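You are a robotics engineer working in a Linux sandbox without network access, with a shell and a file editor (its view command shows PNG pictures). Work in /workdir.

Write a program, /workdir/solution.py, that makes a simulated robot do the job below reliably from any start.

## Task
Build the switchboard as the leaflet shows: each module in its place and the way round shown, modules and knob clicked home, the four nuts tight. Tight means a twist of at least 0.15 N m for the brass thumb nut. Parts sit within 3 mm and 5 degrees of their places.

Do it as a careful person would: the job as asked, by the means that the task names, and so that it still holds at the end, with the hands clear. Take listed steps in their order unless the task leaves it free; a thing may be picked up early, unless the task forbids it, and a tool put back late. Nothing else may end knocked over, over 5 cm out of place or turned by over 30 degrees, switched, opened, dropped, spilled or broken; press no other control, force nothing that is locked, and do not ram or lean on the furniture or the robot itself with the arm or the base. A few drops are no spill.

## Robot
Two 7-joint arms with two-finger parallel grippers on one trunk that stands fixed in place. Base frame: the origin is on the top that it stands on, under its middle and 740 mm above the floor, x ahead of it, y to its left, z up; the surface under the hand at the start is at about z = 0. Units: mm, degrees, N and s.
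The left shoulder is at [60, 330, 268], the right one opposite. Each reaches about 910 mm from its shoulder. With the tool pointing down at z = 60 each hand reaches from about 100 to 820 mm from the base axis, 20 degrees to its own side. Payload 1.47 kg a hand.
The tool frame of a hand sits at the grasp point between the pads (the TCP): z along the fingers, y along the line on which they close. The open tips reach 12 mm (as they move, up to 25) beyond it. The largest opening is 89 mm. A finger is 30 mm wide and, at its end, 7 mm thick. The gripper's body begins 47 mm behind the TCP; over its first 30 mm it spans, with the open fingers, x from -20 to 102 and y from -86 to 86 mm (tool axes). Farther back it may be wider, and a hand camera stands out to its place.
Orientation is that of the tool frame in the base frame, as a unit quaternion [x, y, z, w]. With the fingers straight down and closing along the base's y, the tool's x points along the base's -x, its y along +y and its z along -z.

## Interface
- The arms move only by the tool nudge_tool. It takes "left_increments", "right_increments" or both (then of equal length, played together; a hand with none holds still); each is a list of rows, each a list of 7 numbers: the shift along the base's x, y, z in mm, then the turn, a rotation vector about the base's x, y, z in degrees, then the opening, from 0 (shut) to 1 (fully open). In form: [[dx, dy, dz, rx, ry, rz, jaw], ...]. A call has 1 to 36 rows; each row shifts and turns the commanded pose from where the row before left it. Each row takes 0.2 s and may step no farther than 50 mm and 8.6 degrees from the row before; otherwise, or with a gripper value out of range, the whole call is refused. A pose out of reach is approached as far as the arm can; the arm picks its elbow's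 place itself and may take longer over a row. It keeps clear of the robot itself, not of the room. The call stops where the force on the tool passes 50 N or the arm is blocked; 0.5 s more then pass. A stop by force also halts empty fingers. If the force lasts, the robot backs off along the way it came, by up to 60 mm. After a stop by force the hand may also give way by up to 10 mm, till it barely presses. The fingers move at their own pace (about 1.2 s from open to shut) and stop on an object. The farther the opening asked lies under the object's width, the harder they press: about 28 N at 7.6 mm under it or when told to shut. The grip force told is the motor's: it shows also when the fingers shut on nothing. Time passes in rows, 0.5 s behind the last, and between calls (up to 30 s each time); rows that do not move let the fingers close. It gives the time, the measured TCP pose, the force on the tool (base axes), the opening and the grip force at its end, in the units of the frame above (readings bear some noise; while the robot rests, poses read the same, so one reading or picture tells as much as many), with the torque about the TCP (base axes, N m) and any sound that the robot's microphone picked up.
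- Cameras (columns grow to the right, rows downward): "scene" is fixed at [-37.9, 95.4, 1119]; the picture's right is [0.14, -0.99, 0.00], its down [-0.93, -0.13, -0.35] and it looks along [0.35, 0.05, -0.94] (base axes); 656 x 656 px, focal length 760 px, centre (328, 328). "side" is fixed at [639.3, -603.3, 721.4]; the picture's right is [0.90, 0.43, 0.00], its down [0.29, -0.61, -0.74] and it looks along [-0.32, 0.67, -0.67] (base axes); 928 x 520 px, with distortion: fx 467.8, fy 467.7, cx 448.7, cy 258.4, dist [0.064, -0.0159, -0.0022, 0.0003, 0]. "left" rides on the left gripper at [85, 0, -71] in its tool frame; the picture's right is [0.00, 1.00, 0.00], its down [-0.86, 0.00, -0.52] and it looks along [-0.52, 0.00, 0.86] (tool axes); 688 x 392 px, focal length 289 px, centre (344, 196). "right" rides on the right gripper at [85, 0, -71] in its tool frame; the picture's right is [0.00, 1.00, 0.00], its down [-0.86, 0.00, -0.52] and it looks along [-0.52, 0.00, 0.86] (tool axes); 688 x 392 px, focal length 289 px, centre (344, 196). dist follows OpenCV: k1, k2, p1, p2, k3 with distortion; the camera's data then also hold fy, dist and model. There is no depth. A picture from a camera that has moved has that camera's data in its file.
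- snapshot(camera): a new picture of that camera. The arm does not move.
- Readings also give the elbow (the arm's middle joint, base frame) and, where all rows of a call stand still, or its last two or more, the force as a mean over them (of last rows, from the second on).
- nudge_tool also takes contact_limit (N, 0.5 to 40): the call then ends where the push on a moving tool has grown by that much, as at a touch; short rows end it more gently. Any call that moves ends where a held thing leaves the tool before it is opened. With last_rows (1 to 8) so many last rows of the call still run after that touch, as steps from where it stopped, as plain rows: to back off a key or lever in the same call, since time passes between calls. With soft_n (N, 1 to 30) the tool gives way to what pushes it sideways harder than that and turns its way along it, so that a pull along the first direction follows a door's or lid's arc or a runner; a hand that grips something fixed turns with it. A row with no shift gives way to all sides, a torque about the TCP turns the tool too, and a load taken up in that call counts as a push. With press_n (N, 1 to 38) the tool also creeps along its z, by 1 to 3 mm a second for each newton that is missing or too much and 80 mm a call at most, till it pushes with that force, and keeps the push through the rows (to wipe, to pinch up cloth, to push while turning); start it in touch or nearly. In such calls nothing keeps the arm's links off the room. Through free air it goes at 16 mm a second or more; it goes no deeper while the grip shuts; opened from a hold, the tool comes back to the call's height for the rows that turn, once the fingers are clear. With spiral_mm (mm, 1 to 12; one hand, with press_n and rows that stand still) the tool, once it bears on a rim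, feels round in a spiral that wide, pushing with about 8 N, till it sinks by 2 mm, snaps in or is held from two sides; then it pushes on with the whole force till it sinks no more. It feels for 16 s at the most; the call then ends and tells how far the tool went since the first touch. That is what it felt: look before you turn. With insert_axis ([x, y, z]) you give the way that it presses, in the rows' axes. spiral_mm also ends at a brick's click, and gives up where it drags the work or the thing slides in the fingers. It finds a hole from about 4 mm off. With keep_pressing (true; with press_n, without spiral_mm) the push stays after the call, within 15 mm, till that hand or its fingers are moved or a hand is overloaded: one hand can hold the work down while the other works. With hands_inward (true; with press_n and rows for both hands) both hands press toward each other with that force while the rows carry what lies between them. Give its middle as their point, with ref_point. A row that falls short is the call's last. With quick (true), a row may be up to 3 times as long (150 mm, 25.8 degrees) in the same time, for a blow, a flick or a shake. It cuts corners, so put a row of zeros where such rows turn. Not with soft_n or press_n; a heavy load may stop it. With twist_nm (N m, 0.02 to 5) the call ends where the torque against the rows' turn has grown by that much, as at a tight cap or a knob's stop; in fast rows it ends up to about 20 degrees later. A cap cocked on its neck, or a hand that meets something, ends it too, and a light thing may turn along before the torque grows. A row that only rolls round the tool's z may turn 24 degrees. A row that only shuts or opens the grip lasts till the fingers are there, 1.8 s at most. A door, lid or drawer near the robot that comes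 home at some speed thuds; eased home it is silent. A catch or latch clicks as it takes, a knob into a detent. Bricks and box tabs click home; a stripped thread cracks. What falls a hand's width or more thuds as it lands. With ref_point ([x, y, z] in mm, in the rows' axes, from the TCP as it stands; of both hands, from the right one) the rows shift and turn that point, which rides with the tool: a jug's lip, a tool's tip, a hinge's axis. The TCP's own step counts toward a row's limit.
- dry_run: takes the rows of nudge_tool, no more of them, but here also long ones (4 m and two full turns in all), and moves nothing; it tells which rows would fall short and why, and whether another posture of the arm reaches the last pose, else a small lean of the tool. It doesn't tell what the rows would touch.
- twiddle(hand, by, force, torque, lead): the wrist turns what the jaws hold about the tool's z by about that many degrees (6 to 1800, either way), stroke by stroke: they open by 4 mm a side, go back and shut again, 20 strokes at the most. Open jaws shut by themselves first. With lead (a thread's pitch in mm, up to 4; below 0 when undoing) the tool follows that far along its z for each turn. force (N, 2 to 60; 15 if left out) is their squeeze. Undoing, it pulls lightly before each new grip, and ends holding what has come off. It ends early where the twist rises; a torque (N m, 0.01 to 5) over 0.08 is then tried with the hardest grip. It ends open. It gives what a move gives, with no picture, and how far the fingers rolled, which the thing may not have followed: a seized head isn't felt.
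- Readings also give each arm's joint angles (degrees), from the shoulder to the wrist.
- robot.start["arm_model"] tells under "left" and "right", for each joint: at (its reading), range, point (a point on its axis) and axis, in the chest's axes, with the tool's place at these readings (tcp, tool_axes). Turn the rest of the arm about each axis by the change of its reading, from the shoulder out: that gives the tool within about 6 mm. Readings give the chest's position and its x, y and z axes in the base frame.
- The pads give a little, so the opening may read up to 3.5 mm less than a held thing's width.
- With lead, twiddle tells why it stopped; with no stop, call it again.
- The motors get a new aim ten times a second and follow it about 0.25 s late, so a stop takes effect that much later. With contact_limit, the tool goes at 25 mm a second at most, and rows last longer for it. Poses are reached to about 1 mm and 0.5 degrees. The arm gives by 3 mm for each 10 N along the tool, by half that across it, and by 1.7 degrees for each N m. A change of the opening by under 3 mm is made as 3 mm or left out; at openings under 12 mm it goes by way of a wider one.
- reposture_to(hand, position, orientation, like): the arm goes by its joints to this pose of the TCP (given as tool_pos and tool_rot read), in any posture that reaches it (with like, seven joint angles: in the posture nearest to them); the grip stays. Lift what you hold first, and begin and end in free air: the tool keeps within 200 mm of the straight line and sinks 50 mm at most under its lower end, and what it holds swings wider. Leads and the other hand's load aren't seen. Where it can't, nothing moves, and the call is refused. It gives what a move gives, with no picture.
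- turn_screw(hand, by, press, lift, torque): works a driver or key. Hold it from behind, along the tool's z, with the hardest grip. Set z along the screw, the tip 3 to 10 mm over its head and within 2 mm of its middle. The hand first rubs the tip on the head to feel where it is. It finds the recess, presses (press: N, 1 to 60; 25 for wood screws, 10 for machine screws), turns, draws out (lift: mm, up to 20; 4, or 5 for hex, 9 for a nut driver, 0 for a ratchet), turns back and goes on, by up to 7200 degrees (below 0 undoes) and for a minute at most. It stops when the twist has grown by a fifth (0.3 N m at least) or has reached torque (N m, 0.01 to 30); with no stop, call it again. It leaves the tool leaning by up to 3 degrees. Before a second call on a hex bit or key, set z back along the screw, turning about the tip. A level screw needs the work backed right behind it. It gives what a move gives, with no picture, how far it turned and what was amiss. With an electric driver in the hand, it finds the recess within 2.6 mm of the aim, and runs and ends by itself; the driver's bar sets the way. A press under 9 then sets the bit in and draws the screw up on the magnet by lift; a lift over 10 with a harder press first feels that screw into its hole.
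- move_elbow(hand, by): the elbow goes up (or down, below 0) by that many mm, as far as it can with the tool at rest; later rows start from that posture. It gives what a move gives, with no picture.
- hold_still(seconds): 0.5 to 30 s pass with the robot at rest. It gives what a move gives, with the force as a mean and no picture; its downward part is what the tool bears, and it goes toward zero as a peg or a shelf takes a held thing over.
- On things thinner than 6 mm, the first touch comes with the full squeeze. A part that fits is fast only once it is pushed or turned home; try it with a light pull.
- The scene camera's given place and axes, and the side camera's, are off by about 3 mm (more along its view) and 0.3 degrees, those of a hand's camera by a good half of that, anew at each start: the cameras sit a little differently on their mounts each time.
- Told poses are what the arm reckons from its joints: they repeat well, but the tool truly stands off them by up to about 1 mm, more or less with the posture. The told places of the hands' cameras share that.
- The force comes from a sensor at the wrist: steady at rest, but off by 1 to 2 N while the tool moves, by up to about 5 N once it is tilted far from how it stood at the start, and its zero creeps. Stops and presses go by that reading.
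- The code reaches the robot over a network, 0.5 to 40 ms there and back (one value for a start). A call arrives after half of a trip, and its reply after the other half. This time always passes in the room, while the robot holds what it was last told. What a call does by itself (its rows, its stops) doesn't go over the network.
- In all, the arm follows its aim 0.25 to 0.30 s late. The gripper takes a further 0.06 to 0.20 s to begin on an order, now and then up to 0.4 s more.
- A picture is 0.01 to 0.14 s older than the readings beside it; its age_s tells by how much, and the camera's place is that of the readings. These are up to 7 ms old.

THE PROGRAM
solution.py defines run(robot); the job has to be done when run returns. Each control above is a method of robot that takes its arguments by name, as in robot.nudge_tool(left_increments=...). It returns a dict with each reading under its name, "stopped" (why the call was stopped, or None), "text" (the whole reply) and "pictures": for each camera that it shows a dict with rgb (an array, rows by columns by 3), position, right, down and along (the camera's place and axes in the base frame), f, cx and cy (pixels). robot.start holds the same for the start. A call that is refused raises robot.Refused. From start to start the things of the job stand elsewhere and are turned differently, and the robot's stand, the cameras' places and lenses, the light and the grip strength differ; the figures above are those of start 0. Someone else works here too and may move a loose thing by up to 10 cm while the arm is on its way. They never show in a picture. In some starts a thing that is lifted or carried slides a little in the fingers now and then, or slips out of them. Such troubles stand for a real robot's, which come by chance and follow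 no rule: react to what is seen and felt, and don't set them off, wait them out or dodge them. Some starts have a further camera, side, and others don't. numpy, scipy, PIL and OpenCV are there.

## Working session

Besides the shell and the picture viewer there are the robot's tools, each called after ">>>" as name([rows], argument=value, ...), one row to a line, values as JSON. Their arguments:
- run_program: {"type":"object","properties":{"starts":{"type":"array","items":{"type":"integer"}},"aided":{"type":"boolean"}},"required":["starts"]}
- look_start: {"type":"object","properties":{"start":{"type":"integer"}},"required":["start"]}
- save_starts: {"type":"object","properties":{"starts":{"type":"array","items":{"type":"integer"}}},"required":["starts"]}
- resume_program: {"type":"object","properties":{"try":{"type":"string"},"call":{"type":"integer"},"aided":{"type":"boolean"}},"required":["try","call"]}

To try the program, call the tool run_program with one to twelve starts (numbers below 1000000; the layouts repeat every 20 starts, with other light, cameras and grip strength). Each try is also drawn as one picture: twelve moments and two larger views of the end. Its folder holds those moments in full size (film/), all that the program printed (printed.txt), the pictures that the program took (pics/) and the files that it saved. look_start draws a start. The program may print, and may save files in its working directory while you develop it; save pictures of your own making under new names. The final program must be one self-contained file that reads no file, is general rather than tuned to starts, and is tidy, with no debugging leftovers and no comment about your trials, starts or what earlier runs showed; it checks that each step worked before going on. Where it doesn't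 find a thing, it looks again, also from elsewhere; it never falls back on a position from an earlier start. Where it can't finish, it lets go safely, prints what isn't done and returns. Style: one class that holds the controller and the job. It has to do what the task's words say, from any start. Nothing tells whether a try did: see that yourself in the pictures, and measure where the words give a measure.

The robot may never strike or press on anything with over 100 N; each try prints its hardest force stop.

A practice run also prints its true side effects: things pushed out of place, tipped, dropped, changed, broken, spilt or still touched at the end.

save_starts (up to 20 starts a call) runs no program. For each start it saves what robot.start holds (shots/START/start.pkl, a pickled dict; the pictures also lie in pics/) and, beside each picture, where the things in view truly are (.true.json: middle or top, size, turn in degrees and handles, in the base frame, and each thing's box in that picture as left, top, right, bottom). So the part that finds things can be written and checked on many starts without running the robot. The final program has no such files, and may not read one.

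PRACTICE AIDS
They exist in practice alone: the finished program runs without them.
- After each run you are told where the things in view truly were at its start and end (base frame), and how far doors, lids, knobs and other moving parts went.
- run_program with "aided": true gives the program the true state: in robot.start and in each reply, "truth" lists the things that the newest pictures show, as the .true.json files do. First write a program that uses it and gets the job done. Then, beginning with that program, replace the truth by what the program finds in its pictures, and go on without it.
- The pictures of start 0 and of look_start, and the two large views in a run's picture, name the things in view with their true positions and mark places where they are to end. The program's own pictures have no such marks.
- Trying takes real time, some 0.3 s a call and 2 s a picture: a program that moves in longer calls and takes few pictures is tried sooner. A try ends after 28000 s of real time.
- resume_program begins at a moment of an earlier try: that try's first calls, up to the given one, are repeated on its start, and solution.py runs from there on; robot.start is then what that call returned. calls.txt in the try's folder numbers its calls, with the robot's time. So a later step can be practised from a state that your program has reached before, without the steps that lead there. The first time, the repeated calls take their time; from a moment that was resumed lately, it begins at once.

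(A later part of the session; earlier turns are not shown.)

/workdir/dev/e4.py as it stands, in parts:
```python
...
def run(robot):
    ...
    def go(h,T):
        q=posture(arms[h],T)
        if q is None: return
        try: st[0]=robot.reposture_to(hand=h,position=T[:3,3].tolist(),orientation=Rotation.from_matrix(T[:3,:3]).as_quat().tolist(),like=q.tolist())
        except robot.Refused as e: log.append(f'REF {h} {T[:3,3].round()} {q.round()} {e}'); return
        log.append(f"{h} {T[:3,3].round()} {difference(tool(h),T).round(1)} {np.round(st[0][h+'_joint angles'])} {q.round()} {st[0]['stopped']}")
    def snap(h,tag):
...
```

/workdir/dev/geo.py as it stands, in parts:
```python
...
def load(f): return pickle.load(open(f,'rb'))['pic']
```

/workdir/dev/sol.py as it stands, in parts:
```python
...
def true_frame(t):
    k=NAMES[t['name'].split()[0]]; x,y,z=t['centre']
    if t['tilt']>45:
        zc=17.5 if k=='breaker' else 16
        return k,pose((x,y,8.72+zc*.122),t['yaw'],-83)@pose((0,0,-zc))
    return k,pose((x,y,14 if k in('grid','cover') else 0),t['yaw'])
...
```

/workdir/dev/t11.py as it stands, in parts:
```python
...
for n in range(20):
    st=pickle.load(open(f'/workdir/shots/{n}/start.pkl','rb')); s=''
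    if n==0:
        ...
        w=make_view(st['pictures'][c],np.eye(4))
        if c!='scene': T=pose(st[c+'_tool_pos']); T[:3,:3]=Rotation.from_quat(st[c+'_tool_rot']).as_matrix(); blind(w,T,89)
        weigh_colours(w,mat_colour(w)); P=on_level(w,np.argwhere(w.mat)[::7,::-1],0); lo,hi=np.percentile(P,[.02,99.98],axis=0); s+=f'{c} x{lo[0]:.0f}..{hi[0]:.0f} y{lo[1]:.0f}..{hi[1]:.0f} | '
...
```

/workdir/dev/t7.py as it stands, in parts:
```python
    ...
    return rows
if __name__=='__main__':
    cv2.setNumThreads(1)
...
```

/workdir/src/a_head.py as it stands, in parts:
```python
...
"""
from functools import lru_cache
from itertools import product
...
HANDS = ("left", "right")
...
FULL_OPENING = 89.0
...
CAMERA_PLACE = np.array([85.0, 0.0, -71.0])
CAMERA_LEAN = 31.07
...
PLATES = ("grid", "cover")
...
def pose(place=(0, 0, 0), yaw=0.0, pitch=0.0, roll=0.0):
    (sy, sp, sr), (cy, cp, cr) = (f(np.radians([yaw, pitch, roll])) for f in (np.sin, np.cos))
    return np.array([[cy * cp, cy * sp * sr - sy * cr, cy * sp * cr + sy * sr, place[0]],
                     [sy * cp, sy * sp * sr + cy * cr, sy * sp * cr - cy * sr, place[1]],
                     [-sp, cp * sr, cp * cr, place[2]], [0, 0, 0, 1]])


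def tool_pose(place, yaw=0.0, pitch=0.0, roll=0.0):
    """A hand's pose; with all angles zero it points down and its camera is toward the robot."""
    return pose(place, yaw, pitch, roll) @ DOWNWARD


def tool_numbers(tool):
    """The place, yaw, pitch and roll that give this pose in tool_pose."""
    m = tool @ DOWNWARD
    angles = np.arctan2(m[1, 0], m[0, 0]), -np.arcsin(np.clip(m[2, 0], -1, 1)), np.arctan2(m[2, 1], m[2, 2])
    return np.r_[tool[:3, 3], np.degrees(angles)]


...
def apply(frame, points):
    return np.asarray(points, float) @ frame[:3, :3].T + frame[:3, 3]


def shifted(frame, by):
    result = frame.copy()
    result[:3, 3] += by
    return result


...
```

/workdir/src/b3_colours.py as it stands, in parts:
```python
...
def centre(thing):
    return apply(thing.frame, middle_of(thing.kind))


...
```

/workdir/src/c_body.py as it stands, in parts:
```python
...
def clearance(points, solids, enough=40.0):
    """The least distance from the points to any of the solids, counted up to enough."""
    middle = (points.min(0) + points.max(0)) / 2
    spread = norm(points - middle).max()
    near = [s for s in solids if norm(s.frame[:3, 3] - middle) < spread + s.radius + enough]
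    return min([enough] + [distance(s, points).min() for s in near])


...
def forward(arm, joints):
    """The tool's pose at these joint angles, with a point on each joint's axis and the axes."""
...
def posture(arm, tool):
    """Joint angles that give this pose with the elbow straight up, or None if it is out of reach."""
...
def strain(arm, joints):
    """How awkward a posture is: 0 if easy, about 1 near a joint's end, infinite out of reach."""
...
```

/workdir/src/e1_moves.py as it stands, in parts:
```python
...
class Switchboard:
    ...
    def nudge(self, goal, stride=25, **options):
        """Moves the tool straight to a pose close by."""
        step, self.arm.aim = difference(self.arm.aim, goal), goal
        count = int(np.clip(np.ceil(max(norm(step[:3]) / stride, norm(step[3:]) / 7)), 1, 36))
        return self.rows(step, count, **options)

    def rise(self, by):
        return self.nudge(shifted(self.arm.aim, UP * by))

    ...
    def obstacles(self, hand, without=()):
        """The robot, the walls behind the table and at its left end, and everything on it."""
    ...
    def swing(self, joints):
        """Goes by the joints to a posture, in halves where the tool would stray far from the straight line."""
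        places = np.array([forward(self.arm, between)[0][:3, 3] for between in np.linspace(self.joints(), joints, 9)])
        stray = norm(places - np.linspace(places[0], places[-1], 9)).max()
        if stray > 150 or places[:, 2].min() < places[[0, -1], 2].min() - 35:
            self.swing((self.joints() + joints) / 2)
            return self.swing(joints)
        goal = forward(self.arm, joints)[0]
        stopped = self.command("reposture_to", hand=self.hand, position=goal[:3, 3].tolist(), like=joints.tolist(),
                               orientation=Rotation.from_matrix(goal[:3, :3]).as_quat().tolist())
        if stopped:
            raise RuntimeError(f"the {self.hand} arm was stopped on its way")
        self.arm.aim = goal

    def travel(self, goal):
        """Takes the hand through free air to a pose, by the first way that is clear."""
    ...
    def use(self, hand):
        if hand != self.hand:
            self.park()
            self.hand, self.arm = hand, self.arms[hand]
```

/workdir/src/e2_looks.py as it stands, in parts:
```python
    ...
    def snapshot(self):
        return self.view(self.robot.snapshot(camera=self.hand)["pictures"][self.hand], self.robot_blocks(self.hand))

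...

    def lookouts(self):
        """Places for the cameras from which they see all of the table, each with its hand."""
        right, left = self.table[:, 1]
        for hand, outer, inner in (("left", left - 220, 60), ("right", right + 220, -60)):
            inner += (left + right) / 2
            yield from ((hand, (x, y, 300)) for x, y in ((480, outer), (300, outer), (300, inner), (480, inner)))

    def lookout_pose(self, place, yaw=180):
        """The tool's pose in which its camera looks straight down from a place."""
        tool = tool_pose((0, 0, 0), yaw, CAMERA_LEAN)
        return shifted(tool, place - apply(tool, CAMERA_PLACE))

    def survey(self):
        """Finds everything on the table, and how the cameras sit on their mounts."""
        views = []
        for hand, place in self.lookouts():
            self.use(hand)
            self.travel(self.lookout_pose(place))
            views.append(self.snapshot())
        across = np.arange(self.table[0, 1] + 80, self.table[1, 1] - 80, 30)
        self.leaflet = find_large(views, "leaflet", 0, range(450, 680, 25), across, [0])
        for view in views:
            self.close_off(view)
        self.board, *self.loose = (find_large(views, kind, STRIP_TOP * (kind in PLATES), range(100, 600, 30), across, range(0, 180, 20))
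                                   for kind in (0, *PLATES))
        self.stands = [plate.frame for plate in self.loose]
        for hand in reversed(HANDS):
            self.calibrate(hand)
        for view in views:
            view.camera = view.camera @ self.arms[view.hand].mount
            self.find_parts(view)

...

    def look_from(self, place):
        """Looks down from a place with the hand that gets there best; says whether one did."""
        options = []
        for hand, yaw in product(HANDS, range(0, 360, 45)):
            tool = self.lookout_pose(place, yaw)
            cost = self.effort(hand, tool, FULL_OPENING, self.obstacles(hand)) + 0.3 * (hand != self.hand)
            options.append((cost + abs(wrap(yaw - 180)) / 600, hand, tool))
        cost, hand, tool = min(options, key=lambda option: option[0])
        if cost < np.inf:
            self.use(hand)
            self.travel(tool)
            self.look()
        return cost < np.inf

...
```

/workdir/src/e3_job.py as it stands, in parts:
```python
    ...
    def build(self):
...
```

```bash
        """Brings the held thing above a place on the table or the board; returns the tool's pose down there."""
        def goal():
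            return (self.board.frame @ place if on_board else place) @ inverse(self.held.grip)

        height = HOVER + 10 * (self.held.kind in PLATES) - place[2, 3] if on_board else HOVER
        for _ in range(4):
            self.travel(shifted(goal(), UP * height))
            if self.board.kind not in self.look() and on_board:
                raise RuntimeError("the board wasn't seen where it stood")
            if norm(difference(self.arm.aim, shifted(goal(), UP * height))) < 8:
                self.nudge(shifted(goal(), UP * height))
                self.tare, self.snapped = np.array(self.reading("contact_force")), False
                return goal()
        raise RuntimeError(f"the {self.held.kind} didn't come to rest over its place")

    def set_down(self, frame):
        held, tool = self.held, self.carry_over(frame, False)
        if clearance(apply(frame, shape_of(held.kind).corners), [bounding_block(t.kind, t.frame) for t in self.loose]) < 2:
            raise RuntimeError(f"the place for the {held.kind} is taken")
        self.release_at(tool, frame)

    def release_at(self, tool, frame):
        held = self.held
        self.nudge(shifted(off_the_table(tool, held.grasp.width), UP * 30))
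        self.nudge(off_the_table(shifted(tool, UP * -2), held.grasp.width), stride=4, contact_limit=3)
        self.let_go(held.grasp.opening)
        self.loose.append(Record(kind=held.kind, frame=frame, quality=0.5, seen_from=HOVER))
        self.rise(HOVER)

    def recover(self):
        """Gets the hand clear after a setback; what it holds goes back where it came from."""
        self.nudge(shifted(self.tool(), UP * max(0, 135 - self.tool()[2, 3])))
        if self.held:
            tool = self.held.origin @ inverse(self.held.grip)
            self.travel(shifted(tool, UP * HOVER))
            self.release_at(tool, self.held.origin)

    # ------------------------------------------------------------ fitting the parts

    def height_over(self, goal):
        return self.tool()[2, 3] - goal[2, 3]

    def bear_down(self, goal, above, most):
        """Pushes down in small steps, giving way sideways, until low enough, a snap or this force."""
        for _ in range(45):
            push = self.force()
            if self.snapped or push[2] > most or self.height_over(goal) < above:
                break
            self.nudge(shifted(self.arm.aim, [*(0.09 * push[:2]).clip(-1.2, 1.2), -1.2 if push[2] < 8 else -2]))

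    def enter(self, goal, above, engaged, most):
        """Lowers the held part until it is that far above its goal, or at least engaged; else feels for the way in."""
        if self.nudge(shifted(goal, UP * above), stride=4, contact_limit=6 if self.held.kind in PLATES else 3.5):
            self.bear_down(goal, above + 0.7, most)
        if self.height_over(goal) > engaged:
            self.nudge(self.tool())
            self.rows(np.zeros(6), 5, press_n=max(most, 9), spiral_mm=3)
            self.arm.aim = self.tool()
        if self.height_over(goal) > engaged:
            raise RuntimeError(f"the {self.held.kind} didn't go into its place")

    def touch(self, point, opening):
        """Lifts the fingers off a part and feels down onto a point of it; returns the tool's pose if it is home."""
        self.rise(24)
        self.set_fingers(opening)
        home = shifted(self.arm.aim, point - apply(self.arm.aim, UP * tip_reach(opening)))
        self.nudge(shifted(home, UP * 19))
        self.tare = np.array(self.reading("contact_force"))
        self.nudge(shifted(home, UP * -3), stride=4, contact_limit=3)
        return home

    def click_home(self, kind, seat):
        """Presses a module or the knob home with the fingertips, astride what stands out of its face."""
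        top = {"knob": KNOB_TOP, "rocker": 30.5}.get(kind, CAP_TOP)
        beside = [x - seat[0, 3] for other, x, y, _ in STEPS[:self.board.kind] if other in NARROW and y == seat[1, 3]]
        aside = -4 * sum(np.sign(gap) for gap in beside if abs(gap) < 25)
        for along in (0, 3, -3):
            home = self.touch(apply(self.board.frame @ seat, (aside, along, top)), {"fan": 20, "lamp": 22, "breaker": 33}.get(kind, 0))
            unloaded = self.arm.aim
            self.bear_down(home, -3, 42)
            height = self.height_over(home)
            self.nudge(unloaded)
            if self.snapped and height < 2:
                return
        self.faults.append(f"a {kind} didn't click home")

    def fit_module(self, goal, seat):
        held = self.held
        self.enter(goal, *((1, 8, 19) if held.kind == "knob" else (6.5, 14.5, 14)))
        self.let_go(round(held.grasp.width) + 9)
        self.click_home(held.kind, seat)

    def fit_grid(self, goal, seat):
        self.enter(goal, -1.5, 2.5, 12)
        self.let_go(46)

    def fit_cover(self, goal, seat):
        """The fingers can't follow the cover between the modules, so it slides the rest of the way on the studs."""
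        above = 60.5 + tip_reach(self.held.grasp.width) - goal[2, 3]
        self.enter(goal, above, above + 2, 8)
        self.let_go(36)
        for _ in range(3):
            home = self.touch(apply(self.board.frame, (0, 0, COVER_TOP)), 0)
            if self.height_over(home) < 1.8:
                return
            self.rows(np.zeros(6), 5, press_n=12, spiral_mm=2)
            self.arm.aim = self.tool()
        self.faults.append("the cover doesn't lie flat")

    def fit_nut(self, goal, seat):
        stroke = max(30, self.free_roll(self.hand, goal, self.obstacles(self.hand, [self.board])))
        self.enter(goal, 2, 9, 4)
        self.held, tight = None, False
        for _ in range(3300 // stroke):
            tight = "rose to the torque" in self.command("twiddle", hand=self.hand, by=stroke, lead=0.8, torque=0.2)
            self.arm.aim, self.arm.opening = self.tool(), 31
            if tight:
                break
            back = wrap(tool_numbers(goal)[3] - tool_numbers(self.arm.aim)[3])
            self.rows([0, 0, 0, *(self.arm.aim[:3, 2] * -back)], int(abs(back) / 22) + 1)
            self.arm.aim = self.tool()
        self.set_fingers(36)
        home = self.touch(apply(self.board.frame @ seat, UP * NUT_TOP), 0)
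        if not tight or self.height_over(home) > 2:
            self.faults.append("a nut isn't tight on the cover")

    # ------------------------------------------------------------ the job

    def do_step(self, kind, seat):
        """Makes one move with a part of this kind; says whether that fitted it."""
        move = self.next_move(kind, seat)
        place = pose(seat[:3, 3], round(heading((inverse(self.board.frame) @ move.target)[:, 0]) / 30) * 30)
        self.pick(move)
        if not move.last:
            self.set_down(move.target)
            return False
        goal = self.carry_over(place, True)
        {"grid": self.fit_grid, "cover": self.fit_cover, "nut": self.fit_nut}.get(kind, self.fit_module)(goal, seat)
        if kind == "grid":
            self.board.frame = self.board.frame @ shifted(place, -place[:3, 3])
        self.board.kind += 1
        self.rise(max(0, 135 - self.arm.aim[2, 3]))
        return True

    def build(self):
        self.survey()
        for number, (kind, *place) in enumerate(STEPS):
            self.failures = []
            for _ in range(14):
                try:
                    self.do_step(kind, pose(place))
                except (RuntimeError, self.robot.Refused) as setback:
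                    print(f"Trying again: {setback}.")
                    self.recover()
                if self.board.kind > number:
                    break
            else:
                self.faults.append(f"the {kind} and the parts after it aren't fitted")
                break
        self.park()
        print("Not done: " + "; ".join(self.faults) + "." if self.faults else "The switchboard is built.")


def run(robot):
    Switchboard(robot).build()
E
python3 - <<'E'
p='/workdir/src/b3_colours.py'; s=open(p).read()
s=s.replace('''def best_of(''','''def centre(thing):
    return apply(thing.frame, middle_of(thing.kind))


def nearest_like(kind, frame, other):
    """Of the poses in which a thing is just as in this one, the nearest to another."""
    return min((frame @ pose(yaw=turn) for turn in like_turns(kind)), key=lambda like: norm(difference(like, other)))


def best_of(''')
open(p,'w').write(s)
p='/workdir/src/e3_job.py'; s=open(p).read()
s=s.replace('''self.obstacles(self.hand, [part])[:-1] + [bounding_block(
            thing.kind, thing.frame) for thing in self.loose[-1:] if thing is not part]], axis=0)''','''self.obstacles(self.hand, [part])], axis=0)''')
open(p,'w').write(s)
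E
dev/build.sh
```

```text
1403 solution.py
```

```bash
cd /workdir/dev && cat > offline.py <<'E'
from sol import *
import json
from multiprocessing import Pool
cv2.setNumThreads(1)
def truth_of(n):
    seen={}
    for f in glob.glob(f'/workdir/shots/{n}/pics/*.true.json'):
        for t in json.load(open(f))['things']: seen[t['name'],tuple(t['centre'])]=t
    return [true_frame(t) for t in seen.values()]
class Fake:
    class Refused(Exception): pass
    def __init__(s,n): s.start=pickle.load(open(f'/workdir/shots/{n}/start.pkl','rb'))
class Dry(Switchboard):
    swings=0
    def put(s,T,q=None):
        q=posture(s.arm,T) if q is None else q
        s.readings=dict(s.readings); h=s.hand
        s.readings[h+'_tool_pos']=T[:3,3]; s.readings[h+'_tool_rot']=Rotation.from_matrix(T[:3,:3]).as_quat(); s.readings[h+'_joint angles']=q; s.readings['stopped']=None
    def command(s,control,**k):
        if control=='reposture_to': s.swings+=1; q=np.array(k['like']); s.put(forward(s.arm,q)[0],q)
        else: s.put(s.arm.aim)
        s.readings[s.hand+'_width']=s.arm.opening or s.want
        return ''
    def look(s):
        for t in s.loose: t.seen_from=100
        return [s.board.kind]
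    def pick(s,m): s.want=m.grasp.width; s.m=m; s.out.append(f"{m.part.kind[:3]}{m.hand[0].upper()}{'' if m.last else '~'}{m.cost:.1f}"); super().pick(m)
    def fit_module(s,goal,seat): s.nudge(goal); s.held=None; s.arm.opening=0; s.rise(30)
    fit_grid=fit_cover=fit_nut=fit_module
    def survey(s):
        n=s.n; rng=np.random.default_rng(n+s.seed)
        for hand,place in s.lookouts(): s.use(hand); s.travel(s.lookout_pose(place))
        th=[Record(kind=0 if k=='box' else k,frame=T,quality=1,seen_from=300) for k,T in truth_of(n)]
        s.board=[t for t in th if t.kind==0][0]; s.loose=[t for t in th if t.kind!=0]; s.stands=[t.frame for t in s.loose if t.kind in PLATES]
        s.leaflet=Record(frame=pose((567,s.table[:,1].mean()+rng.uniform(-15,15),0)))
        while sum(t.kind=='nut' for t in s.loose)<4:
            p=np.array([rng.uniform(330,520),s.table[:,1].mean()+rng.uniform(-400,400),10])
            if clearance(p[None],s.obstacles('left'),60)>40: s.loose.append(Record(kind='nut',frame=pose(p*[1,1,0]),quality=1,seen_from=300))
    def recover(s): s.out.append('!'); super().recover()
def one(n):
    import io,contextlib
    d=Dry(Fake(n)); d.n=n; d.seed=0; d.out=[]; t=time.time(); b=io.StringIO()
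    with contextlib.redirect_stdout(b):
        try: d.build()
        except Exception as e:
            import traceback; print(traceback.format_exc()[-600:])
    return f"{n} t{time.time()-t:.0f} sw{d.swings} {' '.join(d.out)} {sorted(set(b.getvalue().splitlines())) if '!' in d.out else b.getvalue().strip()}"
if __name__=='__main__':
    for r in Pool(2).imap(one,list(map(int,sys.argv[1:])) or range(20)): print(r,flush=True)
E
export OMP_NUM_THREADS=1 OPENBLAS_NUM_THREADS=1; time timeout 550 python3 offline.py 0 3
```

```text
0 t0 sw3  Traceback (most recent call last):
  File "/workdir/dev/offline.py", line 44, in one
    try: d.build()
         ~~~~~~~^^
  File "<string>", line 1384, in build
  File "/workdir/dev/offline.py", line 32, in survey
    for hand,place in s.lookouts(): s.use(hand); s.travel(s.lookout_pose(place))
                                                 ~~~~~~~~^^^^^^^^^^^^^^^^^^^^^^^
  File "<string>", line 937, in travel
RuntimeError: the left hand found no clear way
3 t0 sw2  Traceback (most recent call last):
  File "/workdir/dev/offline.py", line 44, in one
    try: d.build()
         ~~~~~~~^^
  File "<string>", line 1384, in build
  File "/workdir/dev/offline.py", line 32, in survey
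    for hand,place in s.lookouts(): s.use(hand); s.travel(s.lookout_pose(place))
                                                 ~~~~~~~~^^^^^^^^^^^^^^^^^^^^^^^
  File "<string>", line 937, in travel
RuntimeError: the left hand found no clear way
real	0m1.145s
user	0m1.174s
sys	0m0.227s
```

```bash
cd /workdir; wc -l src/*; cd dev; cat > t12.py <<'E'
from offline import *
for n in (0,3):
  d=Dry(Fake(n))
  for hand,place in d.lookouts():
    T=d.lookout_pose(place); q=posture(d.arms[hand],T); print(n,hand,np.round(place),q, strain(d.arms[hand],q))
E
python3 t12.py
```

```text
  123 src/a_head.py
  155 src/b1_shapes.py
  151 src/b2_edges.py
  161 src/b3_colours.py
  172 src/c_body.py
  188 src/e1_moves.py
  172 src/e2_looks.py
  281 src/e3_job.py
 1403 total
0 left [480. 613. 300.] [-41.24  -8.25  -0.   139.85  41.62  30.82 -74.26] 0.0
0 left [300. 613. 300.] [-68.64 -29.93   0.   155.96  39.54  49.03 -93.89] 0.0
0 left [300. 275. 300.] [  32.36 -107.01    0.    186.02  -16.64   74.63   33.01] inf
0 left [480. 275. 300.] [  8.16 -31.08   0.   163.9  -14.58  16.89  20.97] 0.1949404752250345
0 right [ 480. -183.  300.] [ 22.38 -24.15   0.   156.82 -32.68  21.34  50.28] 0.0
0 right [ 300. -183.  300.] [ 55.54 -70.11   0.   176.91 -30.05  58.18  68.25] 1.2475609770504237
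0 right [300. 155. 300.] [ 77.81   8.58  -0.   116.91 -38.5   54.12 100.83] 0.0
0 right [480. 155. 300.] [ 58.75  20.07  -0.   103.22 -37.77  46.05  82.95] 0.0
3 left [480. 313. 300.] [  2.37 -32.25   0.   165.11  -4.42  16.13   6.3 ] 0.2557043737100472
3 left [300. 313. 300.] [  10.97 -117.05    0.    187.7    -5.76   78.8    10.57] inf
3 left [300. -24. 300.] [ 72.7  -15.05   0.   143.38 -40.57  49.34  99.19] 0.0
3 left [480. -24. 300.] [ 48.66   1.15   0.   128.73 -41.45  35.82  79.86] 0.0
3 right [ 480. -481.  300.] [-22.89 -23.79  -0.   156.48  33.19  21.54 -51.22] 0.0
3 right [ 300. -481.  300.] [-56.02 -68.8   -0.   176.49  30.44  57.66 -69.27] 1.2004083536449588
3 right [ 300. -144.  300.] [ 60.54 -56.14   0.   171.42 -34.    53.46  78.45] 0.6936190292060912
3 right [ 480. -144.  300.] [ 28.46 -19.94   0.   152.51 -37.2   23.99  59.62] 0.0
```

```bash
cd /workdir && python3 - <<'E'
p='src/e2_looks.py'; s=open(p).read()
a=s.index('    def lookouts('); b=s.index('        across = np.arange')
s=s[:a]+'''    def lookouts(self):
        """Poses from which the cameras see all of the table, each with its hand."""
        right, left = self.table[:, 1]
        for hand, outer, inner in (("left", left - 220, 60), ("right", right + 220, -60)):
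            inner += (left + right) / 2
            for x, y, lean in ((490, outer, 0), (430, outer, 19), (430, inner, 19), (490, inner, 0)):
                yield hand, camera_at((x, y, 300), 180, lean)

    def survey(self):
        """Finds everything on the table, and how the cameras sit on their mounts."""
        views = []
        for hand, tool in self.lookouts():
            self.use(hand)
            self.travel(tool)
            views.append(self.snapshot())
'''+s[b:]
a=s.index('    def look_from(')
s=s[:a]+'''    def best_lookout(self, place):
        """The hand and pose that most easily look straight down from a place."""
        def cost(hand, yaw):
            effort = self.effort(hand, camera_at(place, yaw), FULL_OPENING, self.obstacles(hand))
            return effort + 0.3 * (hand != self.hand) + abs(yaw - 180) / 600

        hand, yaw = min(product(HANDS, range(0, 360, 45)), key=lambda option: cost(*option))
        return hand, camera_at(place, yaw)

    def searches(self):
        if self.lost_at is not None:
            yield self.best_lookout((*self.lost_at[:2], 280))
        yield from self.lookouts()
        for thing in [thing for thing in self.loose if thing.seen_from > 230]:
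            yield self.best_lookout(centre(thing) + (-60, 0, 200))

    def seek(self, kind):
        """The loose parts of a kind; if none is known, they are looked for."""
        searches = self.searches()
        while not (parts := [thing for thing in self.loose if thing.kind == kind]):
            hand, tool = next(searches, (None, None))
            if not hand:
                raise RuntimeError(f"no {kind} was found")
            with suppress(RuntimeError):
                self.use(hand)
                self.travel(tool)
                self.look()
        self.lost_at = None
        return parts
'''
open(p,'w').write(s)
p='src/a_head.py'; s=open(p).read()
s=s.replace('from functools','from contextlib import suppress\nfrom functools')
s=s.replace('''def tool_numbers(''','''def camera_at(place, yaw, lean=0.0):
    """A hand's pose in which its camera is at a place and looks down, or by lean more toward the fingers."""
    tool = tool_pose((0, 0, 0), yaw, CAMERA_LEAN - lean)
    return shifted(tool, place - apply(tool, CAMERA_PLACE))


def tool_numbers(''')
open(p,'w').write(s)
E
cd dev; sed -i 's/for hand,place in s.lookouts(): s.use(hand); s.travel(s.lookout_pose(place))/for hand,T in s.lookouts(): s.use(hand); s.travel(T)/' offline.py; export OMP_NUM_THREADS=1 OPENBLAS_NUM_THREADS=1; time timeout 550 python3 offline.py 0 3
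```

```text
0 t1 sw11 ! ! ! ! ! ! ! ! ! ! ! ! ! ! ["Not done: the grid and the parts after it aren't fitted.", 'Trying again: there is no way to take the grid to its place.']
3 t1 sw11 ! ! ! ! ! ! ! ! ! ! ! ! ! ! ["Not done: the grid and the parts after it aren't fitted.", 'Trying again: there is no way to take the grid to its place.']
real	0m2.051s
user	0m3.315s
sys	0m0.118s
```

```bash
cd /workdir; ls; ls dev src; wc -l src/*.py; cat src/a_head.py
```

```text
dev
pics
runs
shots
solution.py
src
start0
tab.py
dev:
base.py
build.sh
dims.py
dims2.py
dump.py
e1.py
e10.py
e11.py
e12.py
e13.py
e2.py
e3.py
e4.py
e5.py
e6.py
e7.py
e8.py
e9.py
feat.pkl
geo.py
kin.py
lab.py
labels.pkl
mont.py
mounts.pkl
offline.py
rect.py
shp.py
sol.py
t1.py
t10.py
t11.py
t12.py
t2.py
t3.py
t4.py
t5.py
t6.pkl
t6.py
t7.pkl
t7.py
t8.py
t9.py

src:
a_head.py
b1_shapes.py
b2_edges.py
b3_colours.py
c_body.py
e1_moves.py
e2_looks.py
e3_job.py
  130 src/a_head.py
  155 src/b1_shapes.py
  151 src/b2_edges.py
  161 src/b3_colours.py
  172 src/c_body.py
  188 src/e1_moves.py
  167 src/e2_looks.py
  281 src/e3_job.py
 1405 total
"""Builds the modular switchboard that the leaflet shows, with two arms and their hand cameras.

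Lengths are mm, angles degrees, poses 4 x 4 matrices in the base frame. A part's own frame has its
origin under its middle, z out of its face and y toward the top of the leaflet's view from above.
"""
from contextlib import suppress
from functools import lru_cache
from itertools import product
from types import SimpleNamespace as Record

import cv2
import numpy as np
from scipy.spatial import ConvexHull
from scipy.spatial.transform import Rotation

HANDS = ("left", "right")
UP = np.array([0.0, 0.0, 1.0])
FULL_OPENING = 89.0
DOWNWARD = np.diag([-1.0, 1.0, -1.0, 1.0])
CAMERA_PLACE = np.array([85.0, 0.0, -71.0])
CAMERA_LEAN = 31.07
HOVER = 80.0
LINK_RADIUS = 62.0

BOX_TOP, GRID_TOP, COVER_TOP, STUD_TOP, STRIP_TOP = 40.0, 46.0, 51.0, 66.0, 14.0
BODY_HEIGHT, CAP_TOP, KNOB_TOP, NUT_TOP = 18.0, 28.0, 16.0, 22.0
PLATE = (250.0, 170.0)
STUDS = ((-110, 68), (110, -68), (110, 68), (-110, -68))
WIDE = ("charger", "fan", "socket")
NARROW = ("lamp", "breaker", "rocker")
ROUND = ("knob", "nut")
PLATES = ("grid", "cover")
# The leaflet's steps 3 to 5: each module with the middle of its slot on the grid.
SLOTS = (("charger", 0, -37), ("fan", 0, 37), ("socket", -45, -37), ("socket", 45, -37),
         ("lamp", -56.25, 37), ("breaker", -78.75, 37),
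         ("rocker", -33.75, 37), ("rocker", 33.75, 37), ("rocker", 56.25, 37),
         ("rocker", 78.75, 37), ("rocker", -78.75, -37), ("rocker", 78.75, -37))
# The leaflet's steps 2 to 8: each part with its place on the box.
STEPS = (("grid", 0, 0, BOX_TOP), *((*slot, GRID_TOP - BODY_HEIGHT) for slot in SLOTS),
         ("knob", 0, 37, GRID_TOP - BODY_HEIGHT + CAP_TOP), ("cover", 0, 0, GRID_TOP),
         *(("nut", *stud, COVER_TOP) for stud in STUDS))
STOCK = {"charger": 1, "fan": 1, "socket": 2, "lamp": 1, "breaker": 1, "rocker": 6, "knob": 1, "nut": 4}

# How each material differs from the green mat around it, as the mean and the spread of three
# logarithms: red against blue, green against both, and brightness.
COLOURS = {"black": ((0.06, -0.12, -0.9), (0.08, 0.07, 0.5)), "white": ((0.11, -0.15, 0.6), (0.045, 0.04, 0.4)),
           "grey": ((0.0, -0.15, 0.1), (0.04, 0.04, 0.35)), "blue": ((-0.52, -0.13, 0.05), (0.13, 0.05, 0.45)),
           "red": ((1.0, -0.44, -0.4), (0.38, 0.15, 0.5)), "orange": ((1.3, -0.05, -0.3), (0.35, 0.1, 0.5)),
           "brass": ((1.2, 0.15, 0.0), (0.35, 0.15, 0.7)), "wood": ((0.6, -0.16, -0.35), (0.18, 0.07, 0.55)),
           "beige": ((0.34, -0.1, 0.7), (0.07, 0.04, 0.3))}
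MATERIALS = tuple(COLOURS)


# ---------------------------------------------------------------- poses

def pose(place=(0, 0, 0), yaw=0.0, pitch=0.0, roll=0.0):
    (sy, sp, sr), (cy, cp, cr) = (f(np.radians([yaw, pitch, roll])) for f in (np.sin, np.cos))
    return np.array([[cy * cp, cy * sp * sr - sy * cr, cy * sp * cr + sy * sr, place[0]],
                     [sy * cp, sy * sp * sr + cy * cr, sy * sp * cr - cy * sr, place[1]],
                     [-sp, cp * sr, cp * cr, place[2]], [0, 0, 0, 1]])


def tool_pose(place, yaw=0.0, pitch=0.0, roll=0.0):
    """A hand's pose; with all angles zero it points down and its camera is toward the robot."""
    return pose(place, yaw, pitch, roll) @ DOWNWARD


def camera_at(place, yaw, lean=0.0):
    """A hand's pose in which its camera is at a place and looks down, or by lean more toward the fingers."""
    tool = tool_pose((0, 0, 0), yaw, CAMERA_LEAN - lean)
    return shifted(tool, place - apply(tool, CAMERA_PLACE))


def tool_numbers(tool):
    """The place, yaw, pitch and roll that give this pose in tool_pose."""
    m = tool @ DOWNWARD
    angles = np.arctan2(m[1, 0], m[0, 0]), -np.arcsin(np.clip(m[2, 0], -1, 1)), np.arctan2(m[2, 1], m[2, 2])
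    return np.r_[tool[:3, 3], np.degrees(angles)]


def inverse(frame):
    result = np.eye(4)
    result[:3, :3] = frame[:3, :3].T
    result[:3, 3] = -frame[:3, :3].T @ frame[:3, 3]
    return result


def apply(frame, points):
    return np.asarray(points, float) @ frame[:3, :3].T + frame[:3, 3]


def shifted(frame, by):
    result = frame.copy()
    result[:3, 3] += by
    return result


def turned(frame, angle, about):
    """The pose turned about the upright through a point."""
    return pose(about, angle) @ shifted(frame, -np.asarray(about))


def small_move(step):
    """The pose made of a shift and a rotation vector."""
    result = pose(step[:3])
    result[:3, :3] = Rotation.from_rotvec(step[3:], degrees=True).as_matrix()
    return result


def difference(start, end):
    """The shift and rotation vector, in the base's axes, that lead from one pose to another."""
    turn = Rotation.from_matrix(end[:3, :3] @ start[:3, :3].T).as_rotvec(degrees=True)
    return np.r_[end[:3, 3] - start[:3, 3], turn]


def heading(vector):
    return np.degrees(np.arctan2(vector[1], vector[0]))


def wrap(angle):
    return (angle + 180) % 360 - 180


def norm(vectors):
    return np.linalg.norm(vectors, axis=-1)


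def unit(vectors):
    return vectors / (norm(vectors)[..., None] + 1e-12)
```

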